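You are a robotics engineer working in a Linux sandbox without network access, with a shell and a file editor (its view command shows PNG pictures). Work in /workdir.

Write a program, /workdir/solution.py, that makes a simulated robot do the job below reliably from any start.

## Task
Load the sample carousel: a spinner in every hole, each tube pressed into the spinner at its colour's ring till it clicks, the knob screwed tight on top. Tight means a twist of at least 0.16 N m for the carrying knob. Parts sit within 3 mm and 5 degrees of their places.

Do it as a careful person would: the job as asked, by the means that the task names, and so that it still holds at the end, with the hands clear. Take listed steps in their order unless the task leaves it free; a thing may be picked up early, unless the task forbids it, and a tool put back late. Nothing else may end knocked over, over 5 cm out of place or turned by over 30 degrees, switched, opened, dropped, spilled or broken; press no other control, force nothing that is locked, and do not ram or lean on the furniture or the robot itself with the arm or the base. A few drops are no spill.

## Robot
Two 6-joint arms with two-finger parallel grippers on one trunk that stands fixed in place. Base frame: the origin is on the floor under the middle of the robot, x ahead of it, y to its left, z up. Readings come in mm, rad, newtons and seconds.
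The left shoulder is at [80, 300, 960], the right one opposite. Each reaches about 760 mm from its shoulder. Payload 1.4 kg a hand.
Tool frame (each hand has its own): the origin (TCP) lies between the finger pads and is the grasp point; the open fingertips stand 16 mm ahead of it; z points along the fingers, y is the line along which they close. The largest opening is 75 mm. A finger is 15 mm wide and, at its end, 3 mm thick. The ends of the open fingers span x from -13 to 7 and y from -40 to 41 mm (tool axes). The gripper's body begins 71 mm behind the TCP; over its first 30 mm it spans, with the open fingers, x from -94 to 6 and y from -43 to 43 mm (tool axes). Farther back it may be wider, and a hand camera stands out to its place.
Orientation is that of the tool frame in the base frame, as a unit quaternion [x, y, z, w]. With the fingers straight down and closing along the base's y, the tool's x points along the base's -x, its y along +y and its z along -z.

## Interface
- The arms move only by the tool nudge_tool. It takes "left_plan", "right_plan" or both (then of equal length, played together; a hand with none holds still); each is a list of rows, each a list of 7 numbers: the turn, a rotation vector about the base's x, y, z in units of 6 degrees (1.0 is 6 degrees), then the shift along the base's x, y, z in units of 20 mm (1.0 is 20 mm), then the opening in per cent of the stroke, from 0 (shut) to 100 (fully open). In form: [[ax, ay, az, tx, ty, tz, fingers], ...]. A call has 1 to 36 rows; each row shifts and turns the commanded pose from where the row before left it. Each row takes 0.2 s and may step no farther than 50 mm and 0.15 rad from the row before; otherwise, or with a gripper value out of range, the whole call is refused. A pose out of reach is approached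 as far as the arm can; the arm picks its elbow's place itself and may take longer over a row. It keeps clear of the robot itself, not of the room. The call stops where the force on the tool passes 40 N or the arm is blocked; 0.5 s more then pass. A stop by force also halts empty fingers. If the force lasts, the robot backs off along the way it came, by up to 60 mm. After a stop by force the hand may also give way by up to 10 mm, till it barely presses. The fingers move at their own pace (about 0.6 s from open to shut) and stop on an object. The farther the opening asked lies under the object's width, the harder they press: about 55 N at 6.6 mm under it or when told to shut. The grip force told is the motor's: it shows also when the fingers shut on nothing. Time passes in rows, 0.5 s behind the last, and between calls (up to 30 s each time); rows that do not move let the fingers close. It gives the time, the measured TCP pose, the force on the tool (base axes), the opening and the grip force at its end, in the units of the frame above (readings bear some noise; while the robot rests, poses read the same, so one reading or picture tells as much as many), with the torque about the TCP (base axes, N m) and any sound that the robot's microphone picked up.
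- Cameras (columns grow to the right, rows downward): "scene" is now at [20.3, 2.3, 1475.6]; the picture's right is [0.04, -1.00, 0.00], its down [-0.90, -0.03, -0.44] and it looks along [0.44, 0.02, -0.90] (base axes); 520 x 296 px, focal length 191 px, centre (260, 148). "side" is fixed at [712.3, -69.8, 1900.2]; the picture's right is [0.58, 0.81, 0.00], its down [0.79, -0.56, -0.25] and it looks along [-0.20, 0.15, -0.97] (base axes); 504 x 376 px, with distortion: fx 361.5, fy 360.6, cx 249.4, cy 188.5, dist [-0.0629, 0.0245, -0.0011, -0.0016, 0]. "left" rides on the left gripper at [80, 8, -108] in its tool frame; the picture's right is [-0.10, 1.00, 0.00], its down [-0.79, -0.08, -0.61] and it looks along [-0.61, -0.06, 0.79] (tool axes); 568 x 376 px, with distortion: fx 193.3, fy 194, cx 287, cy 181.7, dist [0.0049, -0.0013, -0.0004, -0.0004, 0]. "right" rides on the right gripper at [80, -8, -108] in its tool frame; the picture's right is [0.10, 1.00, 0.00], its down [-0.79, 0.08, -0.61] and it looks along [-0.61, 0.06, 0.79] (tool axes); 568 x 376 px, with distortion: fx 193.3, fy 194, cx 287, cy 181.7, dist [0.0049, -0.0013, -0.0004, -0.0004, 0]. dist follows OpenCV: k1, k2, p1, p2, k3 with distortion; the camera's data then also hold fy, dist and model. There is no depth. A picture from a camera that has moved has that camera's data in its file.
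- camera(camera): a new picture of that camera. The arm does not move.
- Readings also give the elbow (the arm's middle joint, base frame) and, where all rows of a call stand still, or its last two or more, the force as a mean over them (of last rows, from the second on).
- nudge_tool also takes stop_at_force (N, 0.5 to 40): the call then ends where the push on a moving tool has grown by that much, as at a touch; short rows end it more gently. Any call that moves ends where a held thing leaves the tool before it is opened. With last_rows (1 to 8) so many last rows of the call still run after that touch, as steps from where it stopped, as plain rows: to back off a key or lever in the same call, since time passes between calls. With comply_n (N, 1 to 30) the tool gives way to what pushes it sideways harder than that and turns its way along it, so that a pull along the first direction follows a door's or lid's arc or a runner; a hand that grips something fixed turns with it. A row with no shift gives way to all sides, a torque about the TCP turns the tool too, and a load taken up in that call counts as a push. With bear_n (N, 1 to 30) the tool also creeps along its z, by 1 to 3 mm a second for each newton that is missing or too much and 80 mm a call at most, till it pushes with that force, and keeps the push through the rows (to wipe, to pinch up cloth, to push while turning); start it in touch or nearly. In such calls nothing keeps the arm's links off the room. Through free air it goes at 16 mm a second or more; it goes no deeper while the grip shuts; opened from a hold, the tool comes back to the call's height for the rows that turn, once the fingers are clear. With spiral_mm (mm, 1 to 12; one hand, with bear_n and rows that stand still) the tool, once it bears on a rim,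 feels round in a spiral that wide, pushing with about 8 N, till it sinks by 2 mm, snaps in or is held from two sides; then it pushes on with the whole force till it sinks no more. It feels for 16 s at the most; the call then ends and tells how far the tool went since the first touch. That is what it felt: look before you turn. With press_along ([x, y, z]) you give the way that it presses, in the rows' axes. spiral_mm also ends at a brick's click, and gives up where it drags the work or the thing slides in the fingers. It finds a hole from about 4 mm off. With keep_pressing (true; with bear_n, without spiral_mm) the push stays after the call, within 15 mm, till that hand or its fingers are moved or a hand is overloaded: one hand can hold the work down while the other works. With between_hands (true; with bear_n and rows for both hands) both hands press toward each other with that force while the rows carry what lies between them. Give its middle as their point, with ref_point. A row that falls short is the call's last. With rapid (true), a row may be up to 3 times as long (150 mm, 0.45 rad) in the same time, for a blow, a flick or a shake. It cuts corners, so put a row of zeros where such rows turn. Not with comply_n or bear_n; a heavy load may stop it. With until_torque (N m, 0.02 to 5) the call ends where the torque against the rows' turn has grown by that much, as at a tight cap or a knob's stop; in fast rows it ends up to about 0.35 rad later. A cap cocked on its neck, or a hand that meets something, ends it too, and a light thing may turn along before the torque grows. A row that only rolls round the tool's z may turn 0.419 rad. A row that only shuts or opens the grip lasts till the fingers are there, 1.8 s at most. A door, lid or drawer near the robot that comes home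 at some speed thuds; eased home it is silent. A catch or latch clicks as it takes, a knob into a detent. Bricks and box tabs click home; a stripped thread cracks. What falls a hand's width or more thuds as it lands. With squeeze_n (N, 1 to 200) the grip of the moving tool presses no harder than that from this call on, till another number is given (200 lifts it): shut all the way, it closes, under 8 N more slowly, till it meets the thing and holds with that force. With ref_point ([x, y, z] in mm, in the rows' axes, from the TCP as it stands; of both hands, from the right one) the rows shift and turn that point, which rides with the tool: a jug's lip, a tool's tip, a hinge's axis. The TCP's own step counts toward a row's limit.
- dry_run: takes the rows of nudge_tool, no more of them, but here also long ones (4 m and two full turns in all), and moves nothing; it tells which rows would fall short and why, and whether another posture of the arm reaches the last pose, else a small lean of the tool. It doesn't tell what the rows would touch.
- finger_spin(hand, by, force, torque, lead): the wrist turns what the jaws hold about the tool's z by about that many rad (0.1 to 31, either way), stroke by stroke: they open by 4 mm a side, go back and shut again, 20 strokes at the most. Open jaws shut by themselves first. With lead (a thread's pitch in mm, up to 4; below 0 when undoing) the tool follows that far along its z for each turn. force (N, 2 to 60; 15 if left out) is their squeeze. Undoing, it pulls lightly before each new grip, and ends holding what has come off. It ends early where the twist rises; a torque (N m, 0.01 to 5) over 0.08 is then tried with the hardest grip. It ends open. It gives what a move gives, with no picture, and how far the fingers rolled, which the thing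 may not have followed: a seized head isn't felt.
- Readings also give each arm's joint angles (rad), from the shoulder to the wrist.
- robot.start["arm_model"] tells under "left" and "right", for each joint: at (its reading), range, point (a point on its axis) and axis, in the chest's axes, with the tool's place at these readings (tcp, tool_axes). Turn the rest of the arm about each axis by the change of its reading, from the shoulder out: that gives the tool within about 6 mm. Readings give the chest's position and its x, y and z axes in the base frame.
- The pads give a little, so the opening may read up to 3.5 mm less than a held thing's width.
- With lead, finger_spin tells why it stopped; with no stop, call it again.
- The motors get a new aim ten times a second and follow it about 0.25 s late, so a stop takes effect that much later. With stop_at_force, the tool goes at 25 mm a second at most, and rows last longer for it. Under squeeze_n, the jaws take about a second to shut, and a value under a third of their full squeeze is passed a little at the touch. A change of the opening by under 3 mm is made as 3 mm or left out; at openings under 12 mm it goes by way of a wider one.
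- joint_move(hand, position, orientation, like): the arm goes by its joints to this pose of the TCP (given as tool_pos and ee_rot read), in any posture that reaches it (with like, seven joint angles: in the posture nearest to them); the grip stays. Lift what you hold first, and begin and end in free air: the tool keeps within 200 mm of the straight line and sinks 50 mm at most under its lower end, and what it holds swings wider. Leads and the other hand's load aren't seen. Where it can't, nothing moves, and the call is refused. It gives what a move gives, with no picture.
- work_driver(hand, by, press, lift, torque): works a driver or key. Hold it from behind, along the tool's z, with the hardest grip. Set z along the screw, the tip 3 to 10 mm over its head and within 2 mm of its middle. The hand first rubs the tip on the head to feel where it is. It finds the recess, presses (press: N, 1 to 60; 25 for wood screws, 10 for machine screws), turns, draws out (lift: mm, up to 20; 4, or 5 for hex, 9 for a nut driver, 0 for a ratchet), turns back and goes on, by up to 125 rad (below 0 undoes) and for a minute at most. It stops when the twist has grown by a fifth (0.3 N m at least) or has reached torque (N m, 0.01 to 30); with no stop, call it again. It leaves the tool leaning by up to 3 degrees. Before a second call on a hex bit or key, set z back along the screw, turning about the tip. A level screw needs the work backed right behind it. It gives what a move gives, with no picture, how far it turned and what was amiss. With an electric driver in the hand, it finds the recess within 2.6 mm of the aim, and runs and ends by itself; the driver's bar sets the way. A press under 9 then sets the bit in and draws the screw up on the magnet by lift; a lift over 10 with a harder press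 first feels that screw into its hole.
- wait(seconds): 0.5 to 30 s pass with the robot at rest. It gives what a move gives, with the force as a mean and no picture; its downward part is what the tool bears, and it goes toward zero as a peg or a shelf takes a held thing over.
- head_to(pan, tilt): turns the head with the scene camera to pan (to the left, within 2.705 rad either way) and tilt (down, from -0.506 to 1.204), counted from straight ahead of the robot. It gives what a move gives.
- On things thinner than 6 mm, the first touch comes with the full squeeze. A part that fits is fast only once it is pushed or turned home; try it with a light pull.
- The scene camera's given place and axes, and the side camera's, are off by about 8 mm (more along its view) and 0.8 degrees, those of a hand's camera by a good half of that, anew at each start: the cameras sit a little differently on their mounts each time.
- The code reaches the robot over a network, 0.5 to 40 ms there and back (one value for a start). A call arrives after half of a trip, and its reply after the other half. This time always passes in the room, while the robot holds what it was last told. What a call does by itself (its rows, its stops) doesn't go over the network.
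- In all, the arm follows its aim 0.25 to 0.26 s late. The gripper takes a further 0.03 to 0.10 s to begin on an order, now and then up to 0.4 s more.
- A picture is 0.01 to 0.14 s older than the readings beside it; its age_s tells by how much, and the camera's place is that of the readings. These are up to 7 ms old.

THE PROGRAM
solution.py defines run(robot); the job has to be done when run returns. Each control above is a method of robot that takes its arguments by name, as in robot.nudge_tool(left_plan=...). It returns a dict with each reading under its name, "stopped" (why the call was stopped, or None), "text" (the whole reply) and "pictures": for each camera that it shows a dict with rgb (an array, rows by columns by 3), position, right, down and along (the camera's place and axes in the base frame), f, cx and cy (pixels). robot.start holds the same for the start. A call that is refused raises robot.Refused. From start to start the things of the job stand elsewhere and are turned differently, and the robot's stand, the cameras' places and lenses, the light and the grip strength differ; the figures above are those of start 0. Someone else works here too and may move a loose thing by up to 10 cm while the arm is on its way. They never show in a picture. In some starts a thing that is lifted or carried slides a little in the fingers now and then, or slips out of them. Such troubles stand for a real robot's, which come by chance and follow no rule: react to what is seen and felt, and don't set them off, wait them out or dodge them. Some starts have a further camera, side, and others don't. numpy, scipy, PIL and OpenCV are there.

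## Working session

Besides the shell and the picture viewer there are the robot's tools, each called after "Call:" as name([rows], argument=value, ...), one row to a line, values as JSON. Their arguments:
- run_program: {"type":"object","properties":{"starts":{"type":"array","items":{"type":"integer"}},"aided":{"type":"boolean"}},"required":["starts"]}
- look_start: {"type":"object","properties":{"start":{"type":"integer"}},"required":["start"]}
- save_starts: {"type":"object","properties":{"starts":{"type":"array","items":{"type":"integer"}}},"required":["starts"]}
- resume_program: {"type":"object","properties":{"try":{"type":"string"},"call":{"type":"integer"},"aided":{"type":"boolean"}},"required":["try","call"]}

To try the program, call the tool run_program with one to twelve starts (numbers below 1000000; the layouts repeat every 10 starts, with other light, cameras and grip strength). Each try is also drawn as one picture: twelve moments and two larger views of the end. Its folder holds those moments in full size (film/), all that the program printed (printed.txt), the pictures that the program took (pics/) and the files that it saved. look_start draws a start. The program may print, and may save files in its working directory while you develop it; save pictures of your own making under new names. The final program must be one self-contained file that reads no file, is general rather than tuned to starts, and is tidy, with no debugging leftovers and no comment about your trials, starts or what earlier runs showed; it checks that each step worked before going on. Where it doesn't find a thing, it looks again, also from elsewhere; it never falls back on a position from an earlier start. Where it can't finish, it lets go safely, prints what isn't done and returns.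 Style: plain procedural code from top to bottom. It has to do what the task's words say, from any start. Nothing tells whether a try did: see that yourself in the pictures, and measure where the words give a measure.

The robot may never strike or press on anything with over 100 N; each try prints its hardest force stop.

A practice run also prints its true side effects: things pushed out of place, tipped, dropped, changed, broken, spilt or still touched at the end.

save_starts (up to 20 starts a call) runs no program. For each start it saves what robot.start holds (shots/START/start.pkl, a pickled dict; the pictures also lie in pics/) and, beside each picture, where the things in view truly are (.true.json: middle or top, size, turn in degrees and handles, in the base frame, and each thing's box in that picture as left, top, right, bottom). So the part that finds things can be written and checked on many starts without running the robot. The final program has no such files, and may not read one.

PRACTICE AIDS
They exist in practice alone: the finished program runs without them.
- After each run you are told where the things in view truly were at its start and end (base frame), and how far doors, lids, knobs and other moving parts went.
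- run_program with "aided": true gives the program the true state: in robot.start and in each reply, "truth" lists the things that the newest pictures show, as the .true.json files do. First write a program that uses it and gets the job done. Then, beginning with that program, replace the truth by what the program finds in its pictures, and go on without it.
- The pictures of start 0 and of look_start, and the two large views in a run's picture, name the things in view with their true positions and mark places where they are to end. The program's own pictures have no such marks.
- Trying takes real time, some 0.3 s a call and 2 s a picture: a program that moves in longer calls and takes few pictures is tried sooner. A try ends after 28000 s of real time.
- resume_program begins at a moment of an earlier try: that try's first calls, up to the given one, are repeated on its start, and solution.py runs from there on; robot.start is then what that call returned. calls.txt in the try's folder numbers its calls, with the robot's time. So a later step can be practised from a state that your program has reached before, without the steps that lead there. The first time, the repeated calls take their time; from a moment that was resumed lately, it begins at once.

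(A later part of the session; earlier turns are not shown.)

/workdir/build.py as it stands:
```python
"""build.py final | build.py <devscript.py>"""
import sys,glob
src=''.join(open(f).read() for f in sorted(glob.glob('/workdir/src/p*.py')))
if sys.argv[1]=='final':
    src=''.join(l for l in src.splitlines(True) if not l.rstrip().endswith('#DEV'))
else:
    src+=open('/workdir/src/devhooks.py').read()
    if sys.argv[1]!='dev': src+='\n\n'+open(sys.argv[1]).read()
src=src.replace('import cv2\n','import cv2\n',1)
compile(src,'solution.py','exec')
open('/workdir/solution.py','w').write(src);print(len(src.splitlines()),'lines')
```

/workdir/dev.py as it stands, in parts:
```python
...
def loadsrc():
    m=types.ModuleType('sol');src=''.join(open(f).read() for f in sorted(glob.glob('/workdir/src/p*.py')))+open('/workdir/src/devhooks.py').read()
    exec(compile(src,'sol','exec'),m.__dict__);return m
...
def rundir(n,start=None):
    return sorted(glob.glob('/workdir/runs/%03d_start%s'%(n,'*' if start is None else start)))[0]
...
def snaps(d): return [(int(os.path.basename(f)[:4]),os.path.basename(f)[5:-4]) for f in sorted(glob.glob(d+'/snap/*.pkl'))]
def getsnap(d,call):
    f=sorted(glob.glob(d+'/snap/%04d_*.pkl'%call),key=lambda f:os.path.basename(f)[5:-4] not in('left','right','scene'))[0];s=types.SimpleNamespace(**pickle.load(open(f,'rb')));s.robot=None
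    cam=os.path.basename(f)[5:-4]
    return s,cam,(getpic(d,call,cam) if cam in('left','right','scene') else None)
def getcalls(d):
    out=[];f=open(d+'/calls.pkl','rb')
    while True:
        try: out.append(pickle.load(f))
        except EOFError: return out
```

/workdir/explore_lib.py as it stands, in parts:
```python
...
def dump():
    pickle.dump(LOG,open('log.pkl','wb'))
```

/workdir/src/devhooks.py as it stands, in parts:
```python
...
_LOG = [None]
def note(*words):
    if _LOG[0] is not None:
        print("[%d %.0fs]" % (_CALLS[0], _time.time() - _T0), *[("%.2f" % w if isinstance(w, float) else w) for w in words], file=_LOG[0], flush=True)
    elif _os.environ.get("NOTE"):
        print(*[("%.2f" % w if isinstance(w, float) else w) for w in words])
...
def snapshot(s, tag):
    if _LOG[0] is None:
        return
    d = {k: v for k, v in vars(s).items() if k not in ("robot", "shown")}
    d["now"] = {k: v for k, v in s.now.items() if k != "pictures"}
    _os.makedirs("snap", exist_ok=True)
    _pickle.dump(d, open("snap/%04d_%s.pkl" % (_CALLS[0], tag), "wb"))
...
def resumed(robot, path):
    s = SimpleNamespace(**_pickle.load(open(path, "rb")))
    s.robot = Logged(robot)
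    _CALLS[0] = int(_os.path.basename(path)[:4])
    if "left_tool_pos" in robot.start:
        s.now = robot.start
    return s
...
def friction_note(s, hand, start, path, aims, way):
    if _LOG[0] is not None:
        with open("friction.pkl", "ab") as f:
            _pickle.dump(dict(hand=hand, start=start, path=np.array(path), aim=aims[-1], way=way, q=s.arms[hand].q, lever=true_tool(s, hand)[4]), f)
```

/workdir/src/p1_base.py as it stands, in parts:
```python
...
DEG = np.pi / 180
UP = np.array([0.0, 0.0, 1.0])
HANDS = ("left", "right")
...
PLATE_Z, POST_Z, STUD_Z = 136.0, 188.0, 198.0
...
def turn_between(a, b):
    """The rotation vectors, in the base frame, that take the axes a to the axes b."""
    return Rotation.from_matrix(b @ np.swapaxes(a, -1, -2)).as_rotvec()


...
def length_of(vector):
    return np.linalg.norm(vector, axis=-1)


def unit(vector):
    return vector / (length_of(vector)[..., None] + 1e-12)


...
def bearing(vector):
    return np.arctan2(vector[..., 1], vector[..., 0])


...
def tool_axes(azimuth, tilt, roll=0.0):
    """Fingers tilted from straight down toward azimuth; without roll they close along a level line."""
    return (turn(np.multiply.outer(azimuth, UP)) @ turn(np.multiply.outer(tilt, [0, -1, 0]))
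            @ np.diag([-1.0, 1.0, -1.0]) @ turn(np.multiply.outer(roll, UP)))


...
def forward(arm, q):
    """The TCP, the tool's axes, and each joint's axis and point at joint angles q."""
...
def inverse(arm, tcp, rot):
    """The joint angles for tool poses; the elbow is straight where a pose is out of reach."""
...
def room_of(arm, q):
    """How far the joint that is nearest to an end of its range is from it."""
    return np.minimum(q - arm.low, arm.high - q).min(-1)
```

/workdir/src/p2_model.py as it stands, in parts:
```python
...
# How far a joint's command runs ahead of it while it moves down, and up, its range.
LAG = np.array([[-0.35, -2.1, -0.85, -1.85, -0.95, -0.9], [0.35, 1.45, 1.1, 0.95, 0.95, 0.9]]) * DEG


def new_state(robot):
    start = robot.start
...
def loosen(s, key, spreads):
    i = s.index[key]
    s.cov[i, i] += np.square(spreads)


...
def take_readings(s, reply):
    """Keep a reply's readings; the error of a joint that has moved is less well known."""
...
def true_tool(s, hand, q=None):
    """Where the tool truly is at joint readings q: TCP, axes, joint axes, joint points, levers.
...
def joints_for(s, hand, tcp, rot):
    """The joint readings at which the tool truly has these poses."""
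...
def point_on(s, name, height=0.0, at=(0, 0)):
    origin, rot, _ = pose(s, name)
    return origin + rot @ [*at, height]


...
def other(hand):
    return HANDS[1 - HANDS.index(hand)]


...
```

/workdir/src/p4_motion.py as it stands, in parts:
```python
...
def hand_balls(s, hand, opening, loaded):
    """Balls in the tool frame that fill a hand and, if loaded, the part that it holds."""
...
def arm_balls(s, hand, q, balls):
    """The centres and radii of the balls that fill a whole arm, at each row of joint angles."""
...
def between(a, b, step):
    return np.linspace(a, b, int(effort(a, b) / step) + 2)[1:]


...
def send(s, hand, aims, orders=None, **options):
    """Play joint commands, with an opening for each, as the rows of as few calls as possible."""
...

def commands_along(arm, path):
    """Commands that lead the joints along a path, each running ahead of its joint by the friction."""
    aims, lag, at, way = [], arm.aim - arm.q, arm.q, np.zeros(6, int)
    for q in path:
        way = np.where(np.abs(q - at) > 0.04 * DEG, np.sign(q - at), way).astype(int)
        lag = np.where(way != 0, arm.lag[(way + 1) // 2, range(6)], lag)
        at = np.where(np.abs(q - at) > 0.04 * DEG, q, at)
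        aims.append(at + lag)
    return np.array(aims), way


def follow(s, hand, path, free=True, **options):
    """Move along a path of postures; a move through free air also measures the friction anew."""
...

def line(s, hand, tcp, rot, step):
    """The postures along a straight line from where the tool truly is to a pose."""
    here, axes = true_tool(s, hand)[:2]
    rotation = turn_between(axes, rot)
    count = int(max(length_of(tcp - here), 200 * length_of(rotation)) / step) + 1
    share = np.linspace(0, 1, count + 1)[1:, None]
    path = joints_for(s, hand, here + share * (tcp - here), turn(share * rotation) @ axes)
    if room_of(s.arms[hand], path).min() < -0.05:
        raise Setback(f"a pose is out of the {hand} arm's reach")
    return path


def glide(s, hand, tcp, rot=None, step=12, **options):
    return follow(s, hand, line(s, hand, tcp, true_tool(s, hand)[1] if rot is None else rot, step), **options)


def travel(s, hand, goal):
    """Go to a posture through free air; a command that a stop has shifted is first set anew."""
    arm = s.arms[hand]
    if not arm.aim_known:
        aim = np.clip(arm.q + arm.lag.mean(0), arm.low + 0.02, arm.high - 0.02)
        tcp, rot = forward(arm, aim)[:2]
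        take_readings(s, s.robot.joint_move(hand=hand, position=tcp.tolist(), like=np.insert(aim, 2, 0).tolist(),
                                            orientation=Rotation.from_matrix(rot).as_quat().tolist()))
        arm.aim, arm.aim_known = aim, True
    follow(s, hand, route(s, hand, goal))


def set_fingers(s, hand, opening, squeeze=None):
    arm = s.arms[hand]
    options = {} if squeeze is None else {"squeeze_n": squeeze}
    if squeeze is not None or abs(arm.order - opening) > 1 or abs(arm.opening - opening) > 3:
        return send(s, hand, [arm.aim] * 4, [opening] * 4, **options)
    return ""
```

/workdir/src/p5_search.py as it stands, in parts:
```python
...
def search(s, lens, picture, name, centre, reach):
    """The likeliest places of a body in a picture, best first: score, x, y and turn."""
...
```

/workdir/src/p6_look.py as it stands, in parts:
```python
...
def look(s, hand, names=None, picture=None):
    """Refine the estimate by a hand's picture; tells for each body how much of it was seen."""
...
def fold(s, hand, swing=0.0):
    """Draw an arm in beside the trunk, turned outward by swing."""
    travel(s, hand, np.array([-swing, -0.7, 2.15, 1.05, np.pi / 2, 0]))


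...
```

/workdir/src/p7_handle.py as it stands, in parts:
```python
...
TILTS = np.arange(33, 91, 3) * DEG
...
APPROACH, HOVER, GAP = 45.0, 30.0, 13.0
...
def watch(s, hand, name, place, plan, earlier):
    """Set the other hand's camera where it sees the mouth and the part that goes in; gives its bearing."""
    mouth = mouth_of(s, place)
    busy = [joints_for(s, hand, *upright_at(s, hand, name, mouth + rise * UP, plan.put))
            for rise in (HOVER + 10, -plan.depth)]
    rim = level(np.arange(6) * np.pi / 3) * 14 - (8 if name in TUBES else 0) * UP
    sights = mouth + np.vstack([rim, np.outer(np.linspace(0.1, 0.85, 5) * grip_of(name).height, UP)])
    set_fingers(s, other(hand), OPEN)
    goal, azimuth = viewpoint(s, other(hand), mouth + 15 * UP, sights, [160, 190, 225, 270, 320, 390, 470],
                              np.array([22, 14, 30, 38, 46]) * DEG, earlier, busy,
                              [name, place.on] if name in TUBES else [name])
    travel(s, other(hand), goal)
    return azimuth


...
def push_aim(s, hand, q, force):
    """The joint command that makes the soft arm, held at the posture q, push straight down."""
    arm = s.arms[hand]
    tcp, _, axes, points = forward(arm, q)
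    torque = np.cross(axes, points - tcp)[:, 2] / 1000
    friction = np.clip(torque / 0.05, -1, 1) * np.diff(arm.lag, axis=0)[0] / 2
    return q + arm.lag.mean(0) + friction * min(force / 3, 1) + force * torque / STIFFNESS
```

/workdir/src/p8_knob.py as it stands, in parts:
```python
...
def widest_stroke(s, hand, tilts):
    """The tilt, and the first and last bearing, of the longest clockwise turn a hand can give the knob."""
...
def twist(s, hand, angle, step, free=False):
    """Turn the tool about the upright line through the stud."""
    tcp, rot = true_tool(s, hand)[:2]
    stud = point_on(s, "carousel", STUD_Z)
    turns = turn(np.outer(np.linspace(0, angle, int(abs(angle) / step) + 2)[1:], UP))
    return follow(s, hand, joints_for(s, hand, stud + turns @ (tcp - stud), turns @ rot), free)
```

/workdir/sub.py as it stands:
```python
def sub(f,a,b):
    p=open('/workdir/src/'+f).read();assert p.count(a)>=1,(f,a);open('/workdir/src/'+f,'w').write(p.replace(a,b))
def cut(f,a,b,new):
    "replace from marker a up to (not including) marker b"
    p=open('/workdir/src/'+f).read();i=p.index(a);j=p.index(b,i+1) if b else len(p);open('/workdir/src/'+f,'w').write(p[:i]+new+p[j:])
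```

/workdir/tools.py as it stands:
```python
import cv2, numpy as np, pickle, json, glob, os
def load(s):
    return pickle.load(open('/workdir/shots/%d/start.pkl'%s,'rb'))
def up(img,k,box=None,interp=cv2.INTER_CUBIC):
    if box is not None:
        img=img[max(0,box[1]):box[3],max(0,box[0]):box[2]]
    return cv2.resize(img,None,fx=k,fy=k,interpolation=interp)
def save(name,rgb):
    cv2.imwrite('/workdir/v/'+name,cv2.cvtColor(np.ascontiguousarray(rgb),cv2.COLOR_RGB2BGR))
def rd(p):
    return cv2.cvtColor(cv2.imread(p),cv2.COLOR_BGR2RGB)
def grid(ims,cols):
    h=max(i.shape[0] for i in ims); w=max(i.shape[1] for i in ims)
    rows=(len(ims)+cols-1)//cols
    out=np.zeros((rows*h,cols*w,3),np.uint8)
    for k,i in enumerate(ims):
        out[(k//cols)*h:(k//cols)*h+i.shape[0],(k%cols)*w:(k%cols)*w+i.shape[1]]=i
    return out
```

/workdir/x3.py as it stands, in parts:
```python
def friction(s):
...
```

Call:
run_program(starts=[0,6])

```text
start 0: the program ran to its end; ended at 123 s after 58 calls; force stops 0; side effects: carousel knob is still touched; carousel knob does not stay where it was left; picture: runs/014_start0/film.png
truly, at the start (base frame, mm): sample carousel middle [583.0, 21.0, 839.0], turned -91.0 degrees; carousel spinner middle [498.0, 190.0, 783.0], turned 16.0 degrees; carousel spinner middle [484.0, 238.0, 783.0], turned 41.0 degrees; carousel spinner middle [470.0, 286.0, 783.0], turned 66.0 degrees; carousel spinner middle [457.0, 334.0, 783.0], turned 91.0 degrees; carousel spinner middle [549.0, 204.0, 783.0], turned 116.0 degrees; carousel spinner middle [536.0, 252.0, 783.0], turned 141.0 degrees; carousel spinner middle [522.0, 300.0, 783.0], turned 166.0 degrees; carousel spinner middle [509.0, 349.0, 783.0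], turned -169.0 degrees; red-capped tube middle [479.0, -233.0, 836.0], turned 17.0 degrees; blue-capped tube middle [414.0, -200.0, 836.0], turned 17.0 degrees; yellow-capped tube middle [451.0, -137.0, 836.0], turned 17.0 degrees; green-capped tube middle [441.0, -296.0, 836.0], turned 17.0 degrees; white-capped tube middle [400.0, -153.0, 836.0], turned 17.0 degrees; purple-capped tube middle [464.0, -185.0, 836.0], turned 17.0 degrees; orange-capped tube middle [427.0, -248.0, 836.0], turned 17.0 degrees
truly, at the end (base frame, mm): sample carousel middle [583.0, 21.0, 839.0], turned -91.0 degrees; carousel spinner middle [498.0, 190.0, 783.0], turned 16.0 degrees; carousel spinner middle [484.0, 238.0, 783.0], turned 41.0 degrees; carousel spinner middle [470.0, 286.0, 783.0], turned 66.0 degrees; carousel spinner middle [457.0, 334.0, 783.0], turned 91.0 degrees; carousel spinner middle [549.0, 204.0, 783.0], turned 116.0 degrees; carousel spinner middle [536.0, 252.0, 783.0], turned 141.0 degrees; carousel spinner middle [522.0, 300.0, 783.0], turned 166.0 degrees; carousel spinner middle [509.0, 349.0, 783.0], turned -169.0 degrees; red-capped tube middle [479.0, -233.0, 836.0], turned 17.0 degrees; blue-capped tube middle [414.0, -200.0, 836.0], turned 17.0 degrees; yellow-capped tube middle [451.0, -137.0, 836.0], turned 17.0 degrees; green-capped tube middle [441.0, -296.0, 836.0], turned 17.0 degrees; white-capped tube middle [400.0, -153.0, 836.0], turned 17.0 degrees; purple-capped tube middle [464.0, -185.0, 836.0], turned 17.0 degrees; orange-capped tube middle [427.0, -248.0, 836.0], turned 17.0 degrees
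SETBACK the left arm stopped: out of reach

start 6: the program ran to its end; ended at 129 s after 65 calls; force stops 0; side effects: none; picture: runs/014_start6/film.png
truly, at the start (base frame, mm): sample carousel middle [628.0, 22.0, 839.0], turned -87.0 degrees; carousel spinner middle [481.0, 241.0, 783.0], turned 19.0 degrees; carousel spinner middle [464.0, 288.0, 783.0], turned 44.0 degrees; carousel spinner middle [448.0, 335.0, 783.0], turned 69.0 degrees; carousel spinner middle [431.0, 382.0, 783.0], turned 94.0 degrees; carousel spinner middle [532.0, 258.0, 783.0], turned 119.0 degrees; carousel spinner middle [515.0, 306.0, 783.0], turned 144.0 degrees; carousel spinner middle [499.0, 353.0, 783.0], turned 169.0 degrees; carousel spinner middle [482.0, 400.0, 783.0], turned -166.0 degrees; red-capped tube middle [546.0, -256.0, 836.0], turned -6.0 degrees; blue-capped tube middle [499.0, -202.0, 836.0], turned -6.0 degrees; yellow-capped tube middle [557.0, -158.0, 836.0], turned -6.0 degrees; green-capped tube middle [487.0, -301.0, 836.0], turned -6.0 degrees; white-capped tube middle [504.0, -152.0, 836.0], turned -6.0 degrees; purple-capped tube middle [550.0, -207.0, 836.0], turned -6.0 degrees; orange-capped tube middle [492.0, -251.0, 836.0], turned -6.0 degrees
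truly, at the end (base frame, mm): sample carousel middle [628.0, 22.0, 839.0], turned -87.0 degrees; carousel spinner middle [481.0, 241.0, 783.0], turned 19.0 degrees; carousel spinner middle [464.0, 288.0, 783.0], turned 44.0 degrees; carousel spinner middle [448.0, 335.0, 783.0], turned 69.0 degrees; carousel spinner middle [431.0, 382.0, 783.0], turned 94.0 degrees; carousel spinner middle [532.0, 258.0, 783.0], turned 119.0 degrees; carousel spinner middle [515.0, 306.0, 783.0], turned 144.0 degrees; carousel spinner middle [499.0, 353.0, 783.0], turned 169.0 degrees; carousel spinner middle [482.0, 400.0, 783.0], turned -166.0 degrees; red-capped tube middle [546.0, -256.0, 836.0], turned -6.0 degrees; blue-capped tube middle [499.0, -202.0, 836.0], turned -6.0 degrees; yellow-capped tube middle [557.0, -158.0, 836.0], turned -6.0 degrees; green-capped tube middle [487.0, -301.0, 836.0], turned -6.0 degrees; white-capped tube middle [504.0, -152.0, 836.0], turned -6.0 degrees; purple-capped tube middle [550.0, -207.0, 836.0], turned -6.0 degrees; orange-capped tube middle [492.0, -251.0, 836.0], turned -6.0 degrees
```

```bash
cd /workdir; for d in runs/014*; do echo $d; grep "recog\|view" $d/log.txt | cut -c1-120|tail -20; sed -n '/PLAN/,$p' $d/log.txt | grep -v "look\|view"| cut -c1-200; done
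```

```text
runs/014_start0
[10 19s] overview knob [  0.83 435.63  91.98   0.     0.56 639.63  -8.02   0.  ]
[12 24s] view right az 30.00 dist 270 dip 48.00 aside 0.00 hidden 0.00
[14 30s] recognise right tube rack [   0.59  447.63 -224.02    1.88] share 0.86 of 111
[14 30s] view right az -30.00 dist 270 dip 48.00 aside 0.30 hidden 0.00
[16 34s] recognise right tube rack [   0.62  444.51 -218.74    1.83] share 0.91 of 108
[18 39s] view left az -10.00 dist 270 dip 48.00 aside 0.00 hidden 0.00
[20 45s] recognise left spinner rack [  0.86 511.63 267.98   1.83] share 0.76 of 670
[20 45s] view left az 60.00 dist 270 dip 48.00 aside 0.00 hidden 0.00
[22 51s] recognise left spinner rack [  0.85 501.26 267.54   1.83] share 0.81 of 645
[22 51s] view left az 40.00 dist 270 dip 48.00 aside 0.00 hidden 0.00
[24 54s] recognise left knob [  0.86 411.63  87.98   0.  ] share 1.00 of 40
[24 54s] view left az -50.00 dist 270 dip 48.00 aside 0.00 hidden 0.00
[26 59s] recognise left knob [  0.87 417.67  92.2    0.  ] share 1.00 of 39
[26 59s] view left az -30.00 dist 270 dip 38.00 aside 0.00 hidden 0.00
[28 66s] recognise left carousel [  0.86 583.63  23.98   2.78] share 0.98 of 381
[28 66s] view left az 20.00 dist 270 dip 18.00 aside 0.00 hidden 0.00
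[30 71s] recognise left carousel [  0.84 586.5   22.27   2.72] share 0.91 of 407
[31 77s] view right az 40.00 dist 270 dip 28.00 aside 0.00 hidden 0.00
[33 85s] recognise right carousel [  0.77 585.59  18.87   2.67] share 0.92 of 415
[46 118s] view right az 80.00 dist 270 dip 14.00 aside -0.30 hidden 0.00
[34 90s] PLAN left 0.22 tilt 51.00 depth 8.00 namespace(hand='left', tilt=np.float64(0.8901179185171081), first=np.float64(0.3023398475319691), last=np.float64(-1.2684564792629276), merit=np.float64(1
[36 98s] follow left n 22 move [  31.08   61.58   25.65 -102.75    1.52   -0.77] miss [ 0.03  0.07  0.42  0.36  0.14 -0.43] mm [-3.49  2.82 -3.4 ]
[38 102s] follow left n 1 move [ 0.35 -0.93 -0.21  0.25  0.13  0.76] miss [-0.29  0.12  0.15 -0.08 -0.02 -0.07] mm [-0.05  2.27 -1.27]
[39 104s] follow left n 4 move [ 0.12 11.32 -8.59 -2.84 -0.08 -0.05] miss [-0.17 -0.27  0.17 -0.43 -0.44 -0.12] mm [ 0.91 -0.48  2.27]
[40 105s] take miss [ 2.34  0.93 -0.65]
[41 107s] follow left n 1 move [-0.05 -0.06  0.11  0.39  0.3   0.22] miss [-0.58  0.06  0.18  0.01 -0.18  0.07] mm [ 0.54  3.85 -1.23]
[41 107s] take miss [-1.95 -2.77  0.57]
[42 109s] follow left n 1 move [ 0.67 -0.06 -0.17 -0.01  0.19 -0.09] miss [ 0.13  0.06 -0.34  0.01  0.33 -0.02] mm [ 1.92 -1.16  1.12]
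[42 109s] take miss [ 2.45  0.05 -1.  ]
[43 110s] follow left n 1 move [-0.31 -0.06  0.32 -0.01 -0.27  0.01] miss [-0.2   0.06  0.02 -0.11 -0.36 -0.01] mm [ 0.22  0.36 -0.21]
[44 113s] gripped 34.80 21.70
[45 117s] follow left n 7 move [ -0.02 -12.03  -0.69  12.73  -0.     0.  ] miss [-0.09  0.35  0.06  0.16  0.   -0.  ] mm [-1.16  1.51 -3.12]
[46 118s] in hand [-0.36 -0.04  0.02  0.05  0.33]
[47 127s] follow right n 25 move [ 10.36  79.82 -68.77 -16.48 -40.01 -36.8 ] miss [ 0.01 -0.81  0.76 -1.11 -0.09  0.31] mm [0.36 0.53 5.18]
[49 137s] follow left n 28 move [  4.81  29.74 -98.77  78.84  33.9   32.92] miss [-0.   -0.35  0.28 -0.12 -0.09 -0.03] mm [-0.47  0.09  1.79]
[51 140s] line up: miss [-1.59 -2.38] gap 33.04 lean 1.19 in hand [-1.16  0.01 -0.28  0.22  1.6 ]
[52 143s] follow left n 2 move [ 0.05 -2.24  9.14 -7.81  1.01 -0.5 ] miss [ 0.07  0.87  0.49 -0.21 -0.1   0.04] mm [ -0.81  -0.58 -11.44]
[54 145s] line up: miss [-1.24  0.07] gap 1.17 lean 1.68 in hand [-0.9  -0.01 -0.22  0.27  2.13]
[55 148s] follow left n 1 move [ 0.07 -1.55  0.94 -1.09  0.43 -0.13] miss [ 0.1   0.86 -0.36  0.17  0.09  0.02] mm [ 0.17 -1.12 -6.43]
[57 150s] line up: miss [-0.06  0.37] gap 6.12 lean 0.94 in hand [-0.78 -0.01 -0.2   0.31  2.32]
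[58 152s] TEXT nudge_tool None ['left hand out of reach, approached as far as the arm can: row 3 (row 3: the arm would meet the other arm; short by 3.0 mm and 0.0 rad)']
[58 152s] Traceback (most recent call last):
  File "solution.py", line 1692, in run
    lower_by_shoulder(s, hand, name, mouth_of(s, place), 14); tell("lowered")
    ~~~~~~~~~~~~~~~~~^^^^^^^^^^^^^^^^^^^^^^^^^^^^^^^^^^^^^^^
  File "solution.py", line 1489, in lower_by_shoulder
    follow(s, hand, between(q, q + [0, per_mm * drop, 0, 0, 0, 0], 3), free=False)
    ~~~~~~^^^^^^^^^^^^^^^^^^^^^^^^^^^^^^^^^^^^^^^^^^^^^^^^^^^^^^^^^^^^^^^^^^^^^^^^
  File "solution.py", line 945, in follow
    heard = send(s, hand, [taken_up, *aims, *[aims[-1]] * 3, rest], **options)
  File "solution.py", line 924, in send
    raise Setback(f"the {hand} arm stopped: {reply['stopped'] or 'out of reach'}")
<run_path>.Setback: the left arm stopped: out of reach

runs/014_start6
[10 22s] overview knob [  0.81 474.48 -24.46   0.     0.62 678.48 -24.46   0.  ]
[12 26s] view right az 10.00 dist 270 dip 48.00 aside 0.00 hidden 0.00
[14 31s] recognise right tube rack [   0.54  538.48 -228.46    1.47] share 0.77 of 113
[14 31s] view right az -50.00 dist 270 dip 48.00 aside 0.30 hidden 0.00
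[16 35s] recognise right tube rack [   0.56  515.73 -227.42    1.31] share 0.75 of 110
[18 41s] view left az 0.00 dist 270 dip 48.00 aside 0.00 hidden 0.00
[20 46s] recognise left spinner rack [  0.83 470.48 319.54   1.94] share 0.67 of 666
[20 46s] view left az -80.00 dist 270 dip 48.00 aside 0.00 hidden 0.00
[22 51s] recognise left spinner rack [  0.82 485.45 320.95   1.94] share 0.63 of 654
[22 51s] view right az 50.00 dist 270 dip 48.00 aside 0.00 hidden 0.00
[24 57s] recognise right knob [  0.87 454.48  -8.46   0.  ] share 1.00 of 41
[24 57s] view right az -20.00 dist 270 dip 48.00 aside 0.00 hidden 0.00
[26 61s] recognise right knob [  0.85 458.94 -14.77   0.  ] share 0.98 of 42
[26 61s] view left az -50.00 dist 270 dip 28.00 aside 0.30 hidden 0.00
[28 66s] recognise left carousel [  0.86 638.48  19.54   2.83] share 0.92 of 415
[28 66s] view left az -70.00 dist 270 dip 18.00 aside 0.00 hidden 0.00
[30 72s] recognise left carousel [  0.84 639.96  13.58   2.83] share 0.86 of 395
[31 77s] view right az 10.00 dist 270 dip 28.00 aside 0.00 hidden 0.00
[33 82s] recognise right carousel [  0.84 623.42  16.86   2.72] share 0.93 of 427
[44 112s] view right az 60.00 dist 270 dip 22.00 aside 0.00 hidden 0.00
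[34 88s] PLAN left 0.89 tilt 51.00 depth 8.00 namespace(hand='left', tilt=np.float64(0.8901179185171081), first=np.float64(-0.25541191896213333), last=np.float64(-0.7266508170006023), merit=np.float64
[36 95s] follow left n 23 move [ 35.78  74.36   0.54 -86.7   -0.64   1.98] miss [-0.2   0.75  0.37  0.07 -0.4  -0.09] mm [-3.88  3.52 -7.92]
[38 99s] follow left n 2 move [ 0.7  -0.09 -1.47  0.31  0.6   0.25] miss [-0.07  0.09 -0.71  0.32 -0.2  -0.02] mm [ 2.81 -2.11  2.21]
[39 101s] follow left n 4 move [ 0.06  9.66 -9.15 -0.23  0.21  0.02] miss [-0.06  0.31 -0.36  0.4   0.14  0.09] mm [ 0.55  0.67 -1.76]
[40 102s] take miss [-1.32 -1.17 -1.33]
[41 104s] follow left n 1 move [ 0.1  -0.37  0.33 -0.32 -0.14  0.04] miss [ 0.08  0.25 -0.16 -0.14  0.02  0.01] mm [ 0.12 -0.86 -0.97]
[41 104s] take miss [-0.16  0.71 -0.99]
[42 107s] gripped 34.90 21.70
[43 110s] follow left n 7 move [ 0.   -8.28 -0.4   8.73 -0.01 -0.  ] miss [-0.06  0.71 -0.   -0.02  0.01  0.  ] mm [-1.21  1.59 -6.  ]
[44 111s] in hand [ 0.18 -0.02  0.58  0.07  0.29]
[45 119s] follow right n 22 move [ 16.11  68.39 -58.46 -25.67 -36.16 -22.51] miss [ 0.05 -0.09  0.25 -0.11  0.06  0.11] mm [-0.54  0.25 -0.66]
[47 131s] follow left n 29 move [-10.16  20.06 -81.18  60.21   5.31   4.58] miss [-0.16 -0.3  -0.3  -0.05  0.3   0.12] mm [1.69 1.98 5.42]
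[49 134s] line up: miss [ 1.87 -0.48] gap 35.00 lean 0.26 in hand [ 0.84 -0.09  0.51  0.02  0.88]
[50 136s] follow left n 2 move [ 0.03 -3.24 11.02 -7.74 -0.31 -0.45] miss [-0.03  0.78  0.1   0.24  0.31 -0.35] mm [-0.34  1.88 -9.61]
[52 138s] line up: miss [-0.11  1.36] gap 4.75 lean 0.94 in hand [ 0.76 -0.1   0.61 -0.04  0.75]
[53 141s] follow left n 1 move [ 0.   -0.68 -0.17  0.06 -0.34  0.33] miss [ 0.11  0.74 -0.17  0.17 -0.    0.07] mm [-0.64 -1.14 -7.16]
[55 143s] line up: miss [-1.07  0.22] gap 3.98 lean 1.09 in hand [ 0.85 -0.1   0.62 -0.08  0.84]
[56 145s] follow left n 1 move [-0.03 -1.01  0.66 -0.55 -0.02 -0.05] miss [-0.09  0.61 -0.31  0.26 -0.03 -0.12] mm [ 0.39  0.85 -5.06]
[58 147s] line up: miss [-0.22  0.03] gap 7.56 lean 0.63 in hand [ 0.91 -0.11  0.59 -0.11  0.93]
[59 151s] follow left n 6 move [0.   1.99 0.   0.   0.   0.  ] miss [ 0.   -1.07  0.17 -0.11  0.06  0.11] mm [ 0.23 -0.02 10.58]
[60 152s] lowered est [-0.4   0.1  -2.59] F [-4.6, 1.7, 2.0] T [0.1, -0.04, 0.02] 34.90
[61 156s] follow left n 6 move [ -3.81   2.25  -4.7    3.43 -19.22 -16.18] miss [ 0.08 -0.36  0.92 -0.62  0.31  0.36] mm [-0.42 -0.16 -1.03]
[62 157s] twisted est [-0.68  0.01 -2.27] F [-3.9, 1.7, -2.1] T [-0.04, -0.03, 0.06] 34.90
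[64 160s] released est [ 0.03  0.   -1.29] F [-2.6, 2.1, -1.1] T [-0.02, -0.03, 0.02] 53.80
[65 161s] knob [-0.13  0.27  0.88  0.75  0.99]
```

```bash
cd /workdir; cat > t12.py <<'EOF'
from dev import *
M=loadsrc()
R=[]
for d in sorted(sum((glob.glob('runs/%s_*'%n) for n in sys.argv[1:]),[])):
    f=open(d+'/friction.pkl','rb')
    while True:
        try: r=pickle.load(f);r['d']=d;R.append(r)
        except EOFError: break
print(len(R))
for j in range(6):
  for w in (-1,1):
    K=[r for r in R if r['way'][j]==w]
    y=np.degrees([r['aim'][j]-r['q'][j] for r in K])
    P=[np.vstack([r['start'],r['path']])[:,j] for r in K]
    last=np.degrees([abs(p[-1]-p[-2]) for p in P]); 
    moved=np.degrees([abs(r['q'][j]-r['start'][j]) for r in K])
    lev=np.array([r['lever'][min(max(j-1,0),2)] for r in K])
    ok=moved>0.15
    A=np.column_stack([np.ones(len(y)),lev-1,1/(1+last/0.7)])[ok]
    c=np.linalg.lstsq(A,y[ok],rcond=None)[0]
    print(j,w,ok.sum(),'mean %.2f sd %.2f'%(y[ok].mean(),y[ok].std()),'fit',c,'res %.2f'%(y[ok]-A@c).std(),'lever %.2f..%.2f'%(lev.min(),lev.max()))
EOF
python t12.py 013 014
cat > t13.py <<'EOF'
from dev import *
M=loadsrc()
def segs(s,h):
    tcp,rot,ax,pts=M.forward(s.arms[h],s.arms[h].q); return dict(tcp=tcp,palm=tcp+rot@[-44,0,-90],wrist=pts[4],j5=pts[3],elbow=pts[2],cam=tcp+rot@s.arms[h].eye)
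for d in (rundir(8,0),rundir(14,0)):
    C=getcalls(d);s=getsnap(d,snaps(d)[-1][0])[0]
    o=[c for c in C if 'out of reach' in c[3].get('text','')][0][3]
    print([l for l in o['text'].split('\n') if 'reach' in l]);M.take_readings(s,o)
    a,b=segs(s,'left'),segs(s,'right')
    for k in a: print(k,a[k].round(),b[k].round(),{m:int(np.linalg.norm(a[k]-b[m])) for m in b})
EOF
python t13.py
```

```text
69
0 -1 24 mean -0.52 sd 0.25 fit [-0.65  0.19  0.31] res 0.23 lever 0.42..1.54
0 1 34 mean 0.50 sd 0.11 fit [ 0.43 -0.17  0.16] res 0.10 lever 0.43..1.42
1 -1 25 mean -1.40 sd 0.66 fit [-1.99 -1.7   0.55] res 0.25 lever 0.42..1.54
1 1 37 mean 1.35 sd 0.33 fit [ 1.25  0.84 -0.01] res 0.29 lever 0.83..1.54
2 -1 36 mean -1.16 sd 0.47 fit [-1.05  0.29 -0.15] res 0.47 lever 0.61..1.00
2 1 32 mean 0.96 sd 0.25 fit [ 1.03 -0.49 -0.44] res 0.23 lever 0.63..1.00
3 -1 31 mean -1.39 sd 0.52 fit [-2.04 -0.2   1.14] res 0.44 lever 0.07..0.82
3 1 36 mean 1.19 sd 0.51 fit [ 1.93  0.14 -1.11] res 0.43 lever -0.03..0.81
4 -1 35 mean -0.93 sd 0.27 fit [-1.34 -0.13  0.59] res 0.21 lever -0.03..0.82
4 1 26 mean 0.96 sd 0.16 fit [ 0.89 -0.17 -0.06] res 0.16 lever 0.07..0.82
5 -1 28 mean -0.99 sd 0.24 fit [-1.18 -0.17  0.24] res 0.24 lever -0.03..0.82
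5 1 35 mean 0.91 sd 0.20 fit [ 0.88 -0.16 -0.1 ] res 0.19 lever 0.07..0.81
['left hand out of reach, approached as far as the arm can: row 12 (row 12: the arm would meet the other arm; short by 13.0 mm and 0.087 rad)']
tcp [377.  90. 892.] [ 353. -104.  914.] {'tcp': 197, 'palm': 213, 'wrist': 207, 'j5': 289, 'elbow': 503, 'cam': 166}
palm [377.  90. 992.] [ 331.  -81. 1009.] {'tcp': 210, 'palm': 178, 'wrist': 137, 'j5': 210, 'elbow': 447, 'cam': 170}
wrist [ 374.   64. 1074.] [ 321.  -14. 1062.] {'tcp': 232, 'palm': 164, 'wrist': 94, 'j5': 143, 'elbow': 393, 'cam': 197}
j5 [ 325.  101. 1130.] [ 298.  -39. 1138.] {'tcp': 299, 'palm': 218, 'wrist': 133, 'j5': 143, 'elbow': 379, 'cam': 236}
elbow [ 135.  244. 1214.] [ 135. -218. 1208.] {'tcp': 508, 'palm': 431, 'wrist': 352, 'j5': 335, 'elbow': 462, 'cam': 396}
cam [258.  86. 953.] [254. -14. 937.] {'tcp': 215, 'palm': 191, 'wrist': 160, 'j5': 227, 'elbow': 415, 'cam': 101}
['left hand out of reach, approached as far as the arm can: row 3 (row 3: the arm would meet the other arm; short by 3.0 mm and 0.0 rad)']
tcp [581.  17. 972.] [ 593. -110. 1028.] {'tcp': 139, 'palm': 222, 'wrist': 306, 'j5': 348, 'elbow': 482, 'cam': 259}
palm [ 535.    7. 1060.] [ 567. -153. 1114.] {'tcp': 134, 'palm': 172, 'wrist': 246, 'j5': 275, 'elbow': 414, 'cam': 243}
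wrist [ 498.  -22. 1132.] [ 564. -203. 1184.] {'tcp': 165, 'palm': 148, 'wrist': 199, 'j5': 211, 'elbow': 355, 'cam': 241}
j5 [ 434.   25. 1159.] [ 485. -218. 1210.] {'tcp': 246, 'palm': 226, 'wrist': 263, 'j5': 253, 'elbow': 348, 'cam': 310}
elbow [ 232.  174. 1140.] [ 241. -265. 1166.] {'tcp': 473, 'palm': 468, 'wrist': 504, 'j5': 472, 'elbow': 439, 'cam': 523}
cam [449.  -1. 970.] [ 538. -233. 1022.] {'tcp': 190, 'palm': 241, 'wrist': 316, 'j5': 326, 'elbow': 389, 'cam': 254}
```

```bash
cd /workdir; cat > x7.py <<'EOF'
import re
def run(robot):
    s = new_state(robot)
    rng = np.random.default_rng(1); out = []
    L, R = s.arms["left"], s.arms["right"]
    for hand, arm in s.arms.items():
        follow(s, hand, between(arm.q, arm.q - [0, 0.4, 0, 0, 0, 0], 25))
    fold(s, "left")
    for k, (p, az, tilt, opening) in enumerate((((520, -30, 1100), 0.5, 60, 75), ((480, 0, 1120), 1.3, 55, 75), ((520, -30, 1150), 0.3, 80, 10))):
        set_fingers(s, "right", opening); set_fingers(s, "left", opening)
        travel(s, "right", inverse(R, np.array(p, float), tool_axes(az, tilt * DEG)))
        n = 0
        while n < 50:
            target = np.array(p) + rng.normal(0, [70, 50, 60]) + [-40, 20, 40]
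            rot = tool_axes(rng.uniform(-1.6, 0.5), rng.uniform(40, 85) * DEG)
            away = unit(np.array([rng.normal(-0.3, 0.6), 1, rng.normal(0, 0.4)]))
            q = inverse(L, target + np.outer(np.linspace(240, 0, 33), away), np.tile(rot, (33, 1, 1)))
            if room_of(L, q).min() < 0.05: continue
            path = np.vstack([np.linspace(L.aim, q[0], 4)[:-1], q])
            tcp, ax = forward(L, path)[:2]
            rows = np.column_stack([turn_between(ax[:-1], ax[1:]) / (6 * DEG), np.diff(tcp, axis=0) / 20, np.full(35, opening / .75)])
            try:
                o = robot.dry_run(left_plan=rows.round(5).tolist())
            except robot.Refused as e:
                print("refused", e); n += 1; continue
            if n == 0: print(o["text"][-400:])
            out.append(dict(path=path[1:], right=R.q.copy(), opening=opening, text=o["text"])); n += 1
    _pickle.dump(out, open("dry.pkl", "wb"))
    _LOG[0] = open("log.txt", "w"); snapshot(s, "end")
EOF
python build.py x7.py
```

```text
1698 lines
```

Call:
run_program(starts=[0])

```text
start 0: the program ran to its end; ended at 30 s after 160 calls; force stops 0; side effects: none; picture: runs/015_start0/film.png
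truly, at the start (base frame, mm): sample carousel middle [583.0, 21.0, 839.0], turned -91.0 degrees; carousel spinner middle [498.0, 190.0, 783.0], turned 16.0 degrees; carousel spinner middle [484.0, 238.0, 783.0], turned 41.0 degrees; carousel spinner middle [470.0, 286.0, 783.0], turned 66.0 degrees; carousel spinner middle [457.0, 334.0, 783.0], turned 91.0 degrees; carousel spinner middle [549.0, 204.0, 783.0], turned 116.0 degrees; carousel spinner middle [536.0, 252.0, 783.0], turned 141.0 degrees; carousel spinner middle [522.0, 300.0, 783.0], turned 166.0 degrees; carousel spinner middle [509.0, 349.0, 783.0], turned -169.0 degrees; red-capped tube middle [479.0, -233.0, 836.0], turned 17.0 degrees; blue-capped tube middle [414.0, -200.0, 836.0], turned 17.0 degrees; yellow-capped tube middle [451.0, -137.0, 836.0], turned 17.0 degrees; green-capped tube middle [441.0, -296.0, 836.0], turned 17.0 degrees; white-capped tube middle [400.0, -153.0, 836.0], turned 17.0 degrees; purple-capped tube middle [464.0, -185.0, 836.0], turned 17.0 degrees; orange-capped tube middle [427.0, -248.0, 836.0], turned 17.0 degrees
truly, at the end (base frame, mm): sample carousel middle [583.0, 21.0, 839.0], turned -91.0 degrees; carousel spinner middle [498.0, 190.0, 783.0], turned 16.0 degrees; carousel spinner middle [484.0, 238.0, 783.0], turned 41.0 degrees; carousel spinner middle [470.0, 286.0, 783.0], turned 66.0 degrees; carousel spinner middle [457.0, 334.0, 783.0], turned 91.0 degrees; carousel spinner middle [549.0, 204.0, 783.0], turned 116.0 degrees; carousel spinner middle [536.0, 252.0, 783.0], turned 141.0 degrees; carousel spinner middle [522.0, 300.0, 783.0], turned 166.0 degrees; carousel spinner middle [509.0, 349.0, 783.0], turned -169.0 degrees; red-capped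 tube middle [479.0, -233.0, 836.0], turned 17.0 degrees; blue-capped tube middle [414.0, -200.0, 836.0], turned 17.0 degrees; yellow-capped tube middle [451.0, -137.0, 836.0], turned 17.0 degrees; green-capped tube middle [441.0, -296.0, 836.0], turned 17.0 degrees; white-capped tube middle [400.0, -153.0, 836.0], turned 17.0 degrees; purple-capped tube middle [464.0, -185.0, 836.0], turned 17.0 degrees; orange-capped tube middle [427.0, -248.0, 836.0], turned 17.0 degrees
every row is in reach
every row is in reach
left hand would fall short: row 34, 35 (row 34: the arm would meet the other arm; short by 6.0 mm and 0.0 rad; no clear posture reaches the last pose from here; it does with the tool turned by [-0.105, 0.105, -0.227] rad about the base axes)
```

```bash
cd /workdir; cat > t13.py <<'EOF'
from dev import *
import re
from scipy.optimize import least_squares
M=loadsrc()
d=rundir(15,0);D=pickle.load(open(d+'/dry.pkl','rb'));s=getsnap(d,snaps(d)[-1][0])[0]
L,R=s.arms['left'],s.arms['right']
S=[];free=[]
for r in D:
    m=re.search(r'row (\d+): the arm would meet the other arm; short by ([\d.]+) mm',r['text'])
    if not m:
        if 'every' in r['text']: free.append((r['path'][-1],r['right'],r['opening']))
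        continue
    k=int(m[1])-1
    if k<4: continue
    f=min(float(m[2])/7.5,1);q=r['path'][k]*(1-f)+f*r['path'][k-1]
    S.append((q,r['right'],r['opening']))
print(len(S),len(free))
def ballgap(q,qr,op):
    a,ra=M.arm_balls(s,'left',q,M.hand_balls(s,'left',op,False));b,rb=M.arm_balls(s,'right',qr,M.hand_balls(s,'right',op,False))
    G=np.linalg.norm(a[0][:,None]-b[0],axis=2)-ra[:,None]-rb
    return G.min(),np.unravel_index(G.argmin(),G.shape)
g=[ballgap(*x) for x in S];print(np.sort([x[0] for x in g]).round())
print([(int(x[0]),int(x[1][0]),int(x[1][1]),y[2]) for x,y in zip(g,S) if x[0]>45])
print('free',np.sort([ballgap(*x)[0] for x in free]).round()[:10])
pickle.dump((S,free),open('guard.pkl','wb'))
EOF
python t13.py
```

```text
36 114
[-29. -29. -27. -27. -24. -24. -23. -18. -17. -17. -16. -15. -15. -13. -12. -12. -12. -12. -11. -10. -10.  -9.  -9.  -8.  -8.  -8.  -8.  -6.  -5.  -4.   2.   4.  10.  10.  12.  19.]
[]
free [-42. -27. -27. -26. -25. -24. -24. -24. -23. -23.]
```

```bash
cd /workdir; cat >> t13.py <<'EOF'
print([(int(x[0]),int(x[1][0]),int(x[1][1]),y[2]) for x,y in zip(g,S)])
for d in (rundir(8,0),rundir(14,0)):
    C=getcalls(d);s=getsnap(d,snaps(d)[-1][0])[0]
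    i=[k for k,c in enumerate(C) if 'out of reach' in c[3].get('text','')][0];o=C[i][3]
    M.take_readings(s,o);print(ballgap(s.arms['left'].q,s.arms['right'].q,75),s.arms['left'].opening,s.arms['right'].opening,np.array(C[i][2]['left_plan']).round(2).tolist()[:12])
    print(o['left_joint angles'],o['right_joint angles'],np.degrees(s.arms['left'].aim-s.arms['left'].q))
EOF
python t13.py | tail -5
```

```text
[(-7, 30, 46, 75), (-24, 36, 33, 75), (-11, 28, 4, 75), (-17, 34, 14, 75), (10, 8, 33, 75), (-3, 26, 46, 75), (-11, 25, 45, 75), (-15, 23, 13, 75), (-10, 24, 37, 75), (-11, 12, 35, 75), (-15, 36, 43, 75), (-23, 21, 37, 75), (-26, 31, 44, 75), (-8, 31, 46, 75), (-8, 24, 46, 75), (12, 16, 46, 75), (-17, 32, 12, 75), (-28, 0, 44, 75), (10, 38, 8, 75), (-5, 10, 7, 75), (-22, 36, 37, 75), (-16, 30, 36, 75), (18, 45, 10, 75), (-8, 46, 12, 75), (-26, 30, 44, 75), (-15, 32, 12, 75), (-7, 34, 31, 75), (-5, 41, 46, 10), (-11, 41, 45, 10), (-13, 41, 46, 10), (-11, 16, 33, 10), (-9, 0, 37, 10), (4, 34, 43, 10), (-8, 25, 46, 10), (-28, 34, 33, 10), (2, 41, 35, 10)]
(np.float64(50.996963017642), (np.int64(51), np.int64(51))) 75.0 75.0 [[-0.2, -0.13, -0.23, 0.03, -0.27, 0.22, 100.0], [-0.07, 0.01, -0.91, -0.39, -0.76, -0.1, 100.0], [-0.02, 0.02, -0.87, -0.42, -0.68, -0.15, 100.0], [-0.01, 0.01, -0.88, -0.45, -0.65, -0.15, 100.0], [0.0, -0.0, -0.88, -0.48, -0.62, -0.15, 100.0], [0.01, -0.01, -0.88, -0.5, -0.58, -0.16, 100.0], [0.02, -0.03, -0.88, -0.52, -0.55, -0.16, 100.0], [0.02, -0.04, -0.89, -0.54, -0.51, -0.16, 100.0], [0.03, -0.05, -0.89, -0.55, -0.48, -0.16, 100.0], [0.03, -0.07, -0.89, -0.57, -0.44, -0.17, 100.0], [0.04, -0.08, -0.89, -0.58, -0.41, -0.17, 100.0], [0.04, -0.1, -0.89, -0.59, -0.37, -0.17, 100.0]]
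[0.644, 0.281, 0.0, 1.866, 0.658, 1.873, 0.691] [0.831, 0.351, 0.0, 1.74, 1.119, 2.337, 1.665] [-19.69  15.29 -30.08  27.18   7.99  35.09]
(np.float64(40.06395044717147), (np.int64(23), np.int64(8))) 35.0 75.0 [[0.25, 0.34, -0.0, 0.02, -0.02, -1.26, 0.0], [0.08, 0.11, 0.0, -0.0, 0.0, -0.39, 0.0], [0.03, 0.05, 0.0, -0.0, 0.0, -0.17, 0.0], [0.03, 0.05, -0.0, -0.0, 0.0, -0.17, 0.0], [0.03, 0.05, -0.0, -0.0, 0.0, -0.17, 0.0], [0.03, 0.05, 0.0, -0.0, 0.0, -0.17, 0.0], [0.03, 0.05, 0.0, -0.01, 0.0, -0.17, 0.0], [0.0, 0.0, 0.0, 0.0, 0.0, 0.0, 0.0], [0.0, 0.0, 0.0, 0.0, 0.0, 0.0, 0.0], [0.0, 0.0, 0.0, 0.0, 0.0, 0.0, 0.0], [-0.16, -0.22, -0.0, 0.02, -0.01, 0.8, 0.0]]
[0.634, 0.82, 0.0, 0.915, 0.661, 2.215, 0.562] [0.19, 0.674, 0.0, 0.962, 0.738, 0.881, -0.627] [ 0.07 -1.41  0.08 -0.53  0.2  -0.28]
```

```bash
cd /workdir; cat > ed.py <<'EOF'
from sub import *
sub('p2_model.py','''0.95, 0.95, 0.9]]) * DEG
''','''0.95, 0.95, 0.9]]) * DEG
# How the shoulder's share of that grows with each 400 mm of reach beyond the first.
LAG_GROWTH = np.array([[0, -1.6, 0, 0, 0, 0], [0, 0.85, 0, 0, 0, 0]]) * DEG
''')
sub('p2_model.py','[[-0.35, -2.1, -0.85, -1.85, -0.95, -0.9], [0.35, 1.45, 1.1, 0.95, 0.95, 0.9]]','[[-0.45, -1.75, -1.1, -1.4, -0.95, -0.95], [0.45, 1.25, 1.0, 1.2, 0.95, 0.95]]')
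cut('p4_motion.py','def commands_along(','def line(','''def lag_at(arm, q):
    """How far each joint's command has to run ahead of it, down and up its range, in a posture."""
    return arm.lag + LAG_GROWTH * (length_of((forward(arm, q)[0] - arm.points[0])[:2]) / 400 - 1.05)


def commands_along(arm, path):
    """Commands that lead the joints along a path, each running ahead of its joint by the friction."""
    aims, lag, at, way = [], arm.aim - arm.q, arm.q, np.zeros(6, int)
    for q in path:
        way = np.where(np.abs(q - at) > 0.04 * DEG, np.sign(q - at), way).astype(int)
        lag = np.where(way != 0, lag_at(arm, q)[(way + 1) // 2, range(6)], lag)
        at = np.where(np.abs(q - at) > 0.04 * DEG, q, at)
        aims.append(at + lag)
    return np.array(aims), way


def follow(s, hand, path, free=True, **options):
    """Move along a path of postures; a move through free air also measures the friction anew."""
    arm, start = s.arms[hand], s.arms[hand].q
    aims, way = commands_along(arm, path)
    taken_up = start + 0.85 * (aims[0] - path[0]) + 0.15 * (arm.aim - start)
    lag = lag_at(arm, path[-1])
    rest = np.where(way != 0, 0.2 * aims[-1] + 0.8 * (path[-1] + lag.mean(0)), aims[-1])
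    heard = send(s, hand, [taken_up, *aims, *[aims[-1]] * 3, rest], **options)
    if free and arm.aim_known:
        friction_note(s, hand, start, path, aims, way)  #DEV
        side = (way + 1) // 2, range(6)
        change = np.clip(aims[-1] - arm.q - lag[side], -1.0 * DEG, 1.0 * DEG)
        arm.lag[side] += 0.4 * change * (way != 0)
        arm.lag[1] = np.maximum(arm.lag[1], arm.lag[0] + 0.5 * np.diff(LAG, axis=0)[0])
    note("follow", hand, "n", len(path), "move", (path[-1] - start) / DEG, "miss", (arm.q - path[-1]) / DEG,  #DEV
         "mm", forward(arm, arm.q)[0] - forward(arm, path[-1])[0])  #DEV
    return heard


''')
sub('p4_motion.py','arm.q + arm.lag.mean(0), arm.low','arm.q + lag_at(arm, arm.q).mean(0), arm.low')
sub('p7_handle.py','''np.diff(arm.lag, axis=0)[0] / 2
    return q + arm.lag.mean(0) +''','''np.diff(lag_at(arm, q), axis=0)[0] / 2
    return q + lag_at(arm, q).mean(0) +''')
sub('p7_handle.py','for rise in (HOVER + 10, -plan.depth)]','for rise in (HOVER + 10, -plan.depth / 2, -plan.depth - 45)]')
EOF
python ed.py; cat > x6.py <<'EOF'
def run(robot):
    s = resumed(robot, "/workdir/runs/014_start6/snap/0065_released.pkl")
    for a in s.arms.values(): a.lag = LAG.copy()
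    try:
        name = "knob"
        glide(s, s.plan.hand, true_tool(s, s.plan.hand)[0] + 35 * UP)
        strokes = [widest_stroke(s, hand, TILTS[::2]) for hand in HANDS]
        note(strokes)
        stroke = max(filter(None, strokes), key=lambda k: k.merit)
        hand, watcher = stroke.hand, other(stroke.hand); arm = s.arms[hand]
        centre = lambda: point_on(s, "carousel", (point_on(s, name, 24) - point_on(s, "carousel"))[2])
        arc = lambda a, b, step: joints_for(s, hand, centre(), tool_axes(np.linspace(a, b, int(abs(a - b) / step) + 2), np.full(int(abs(a - b) / step) + 2, stroke.tilt)))
        fold(s, watcher)
        set_fingers(s, hand, 56)
        travel(s, hand, joints_for(s, hand, centre() + 30 * UP, tool_axes(stroke.first, stroke.tilt)))
        look(s, hand)
        for k in range(26):
            for _ in range(3):
                miss = centre() - true_tool(s, hand)[0]
                if length_of(miss) < 3.5: break
                glide(s, hand, centre(), tool_axes(stroke.first, stroke.tilt), step=8)
            if k % 2 == 0:
                loosen(s, name, [0.1, 0.1, 1, 0.002, 0.002]); look(s, hand)
                note("KNOB", point_on(s, name) - point_on(s, "carousel", POST_Z), s.x[s.index[name]][3:] / DEG, s.x[s.index["carousel"]] / [1, 1, DEG])
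            set_fingers(s, hand, 0, 10)
            t0 = s.now[hand + "_wrist_torque"]
            twist(s, hand, stroke.last - stroke.first, 7 * DEG)
            note("STROKE", k, miss, "T", t0, s.now[hand + "_wrist_torque"], "F", s.now[hand + "_ft_force"], arm.opening, s.now[hand + "_grip_force"], "az", (bearing(true_tool(s, hand)[1][:, 2]) - stroke.last) / DEG)
            set_fingers(s, hand, 56)
            follow(s, hand, arc(stroke.last, stroke.first, 7 * DEG)[1:])
            snapshot(s, "stroke")
    except Setback as e:
        print("SETBACK", e); note(_tb.format_exc())
EOF
python build.py x6.py
```

```text
1710 lines
```

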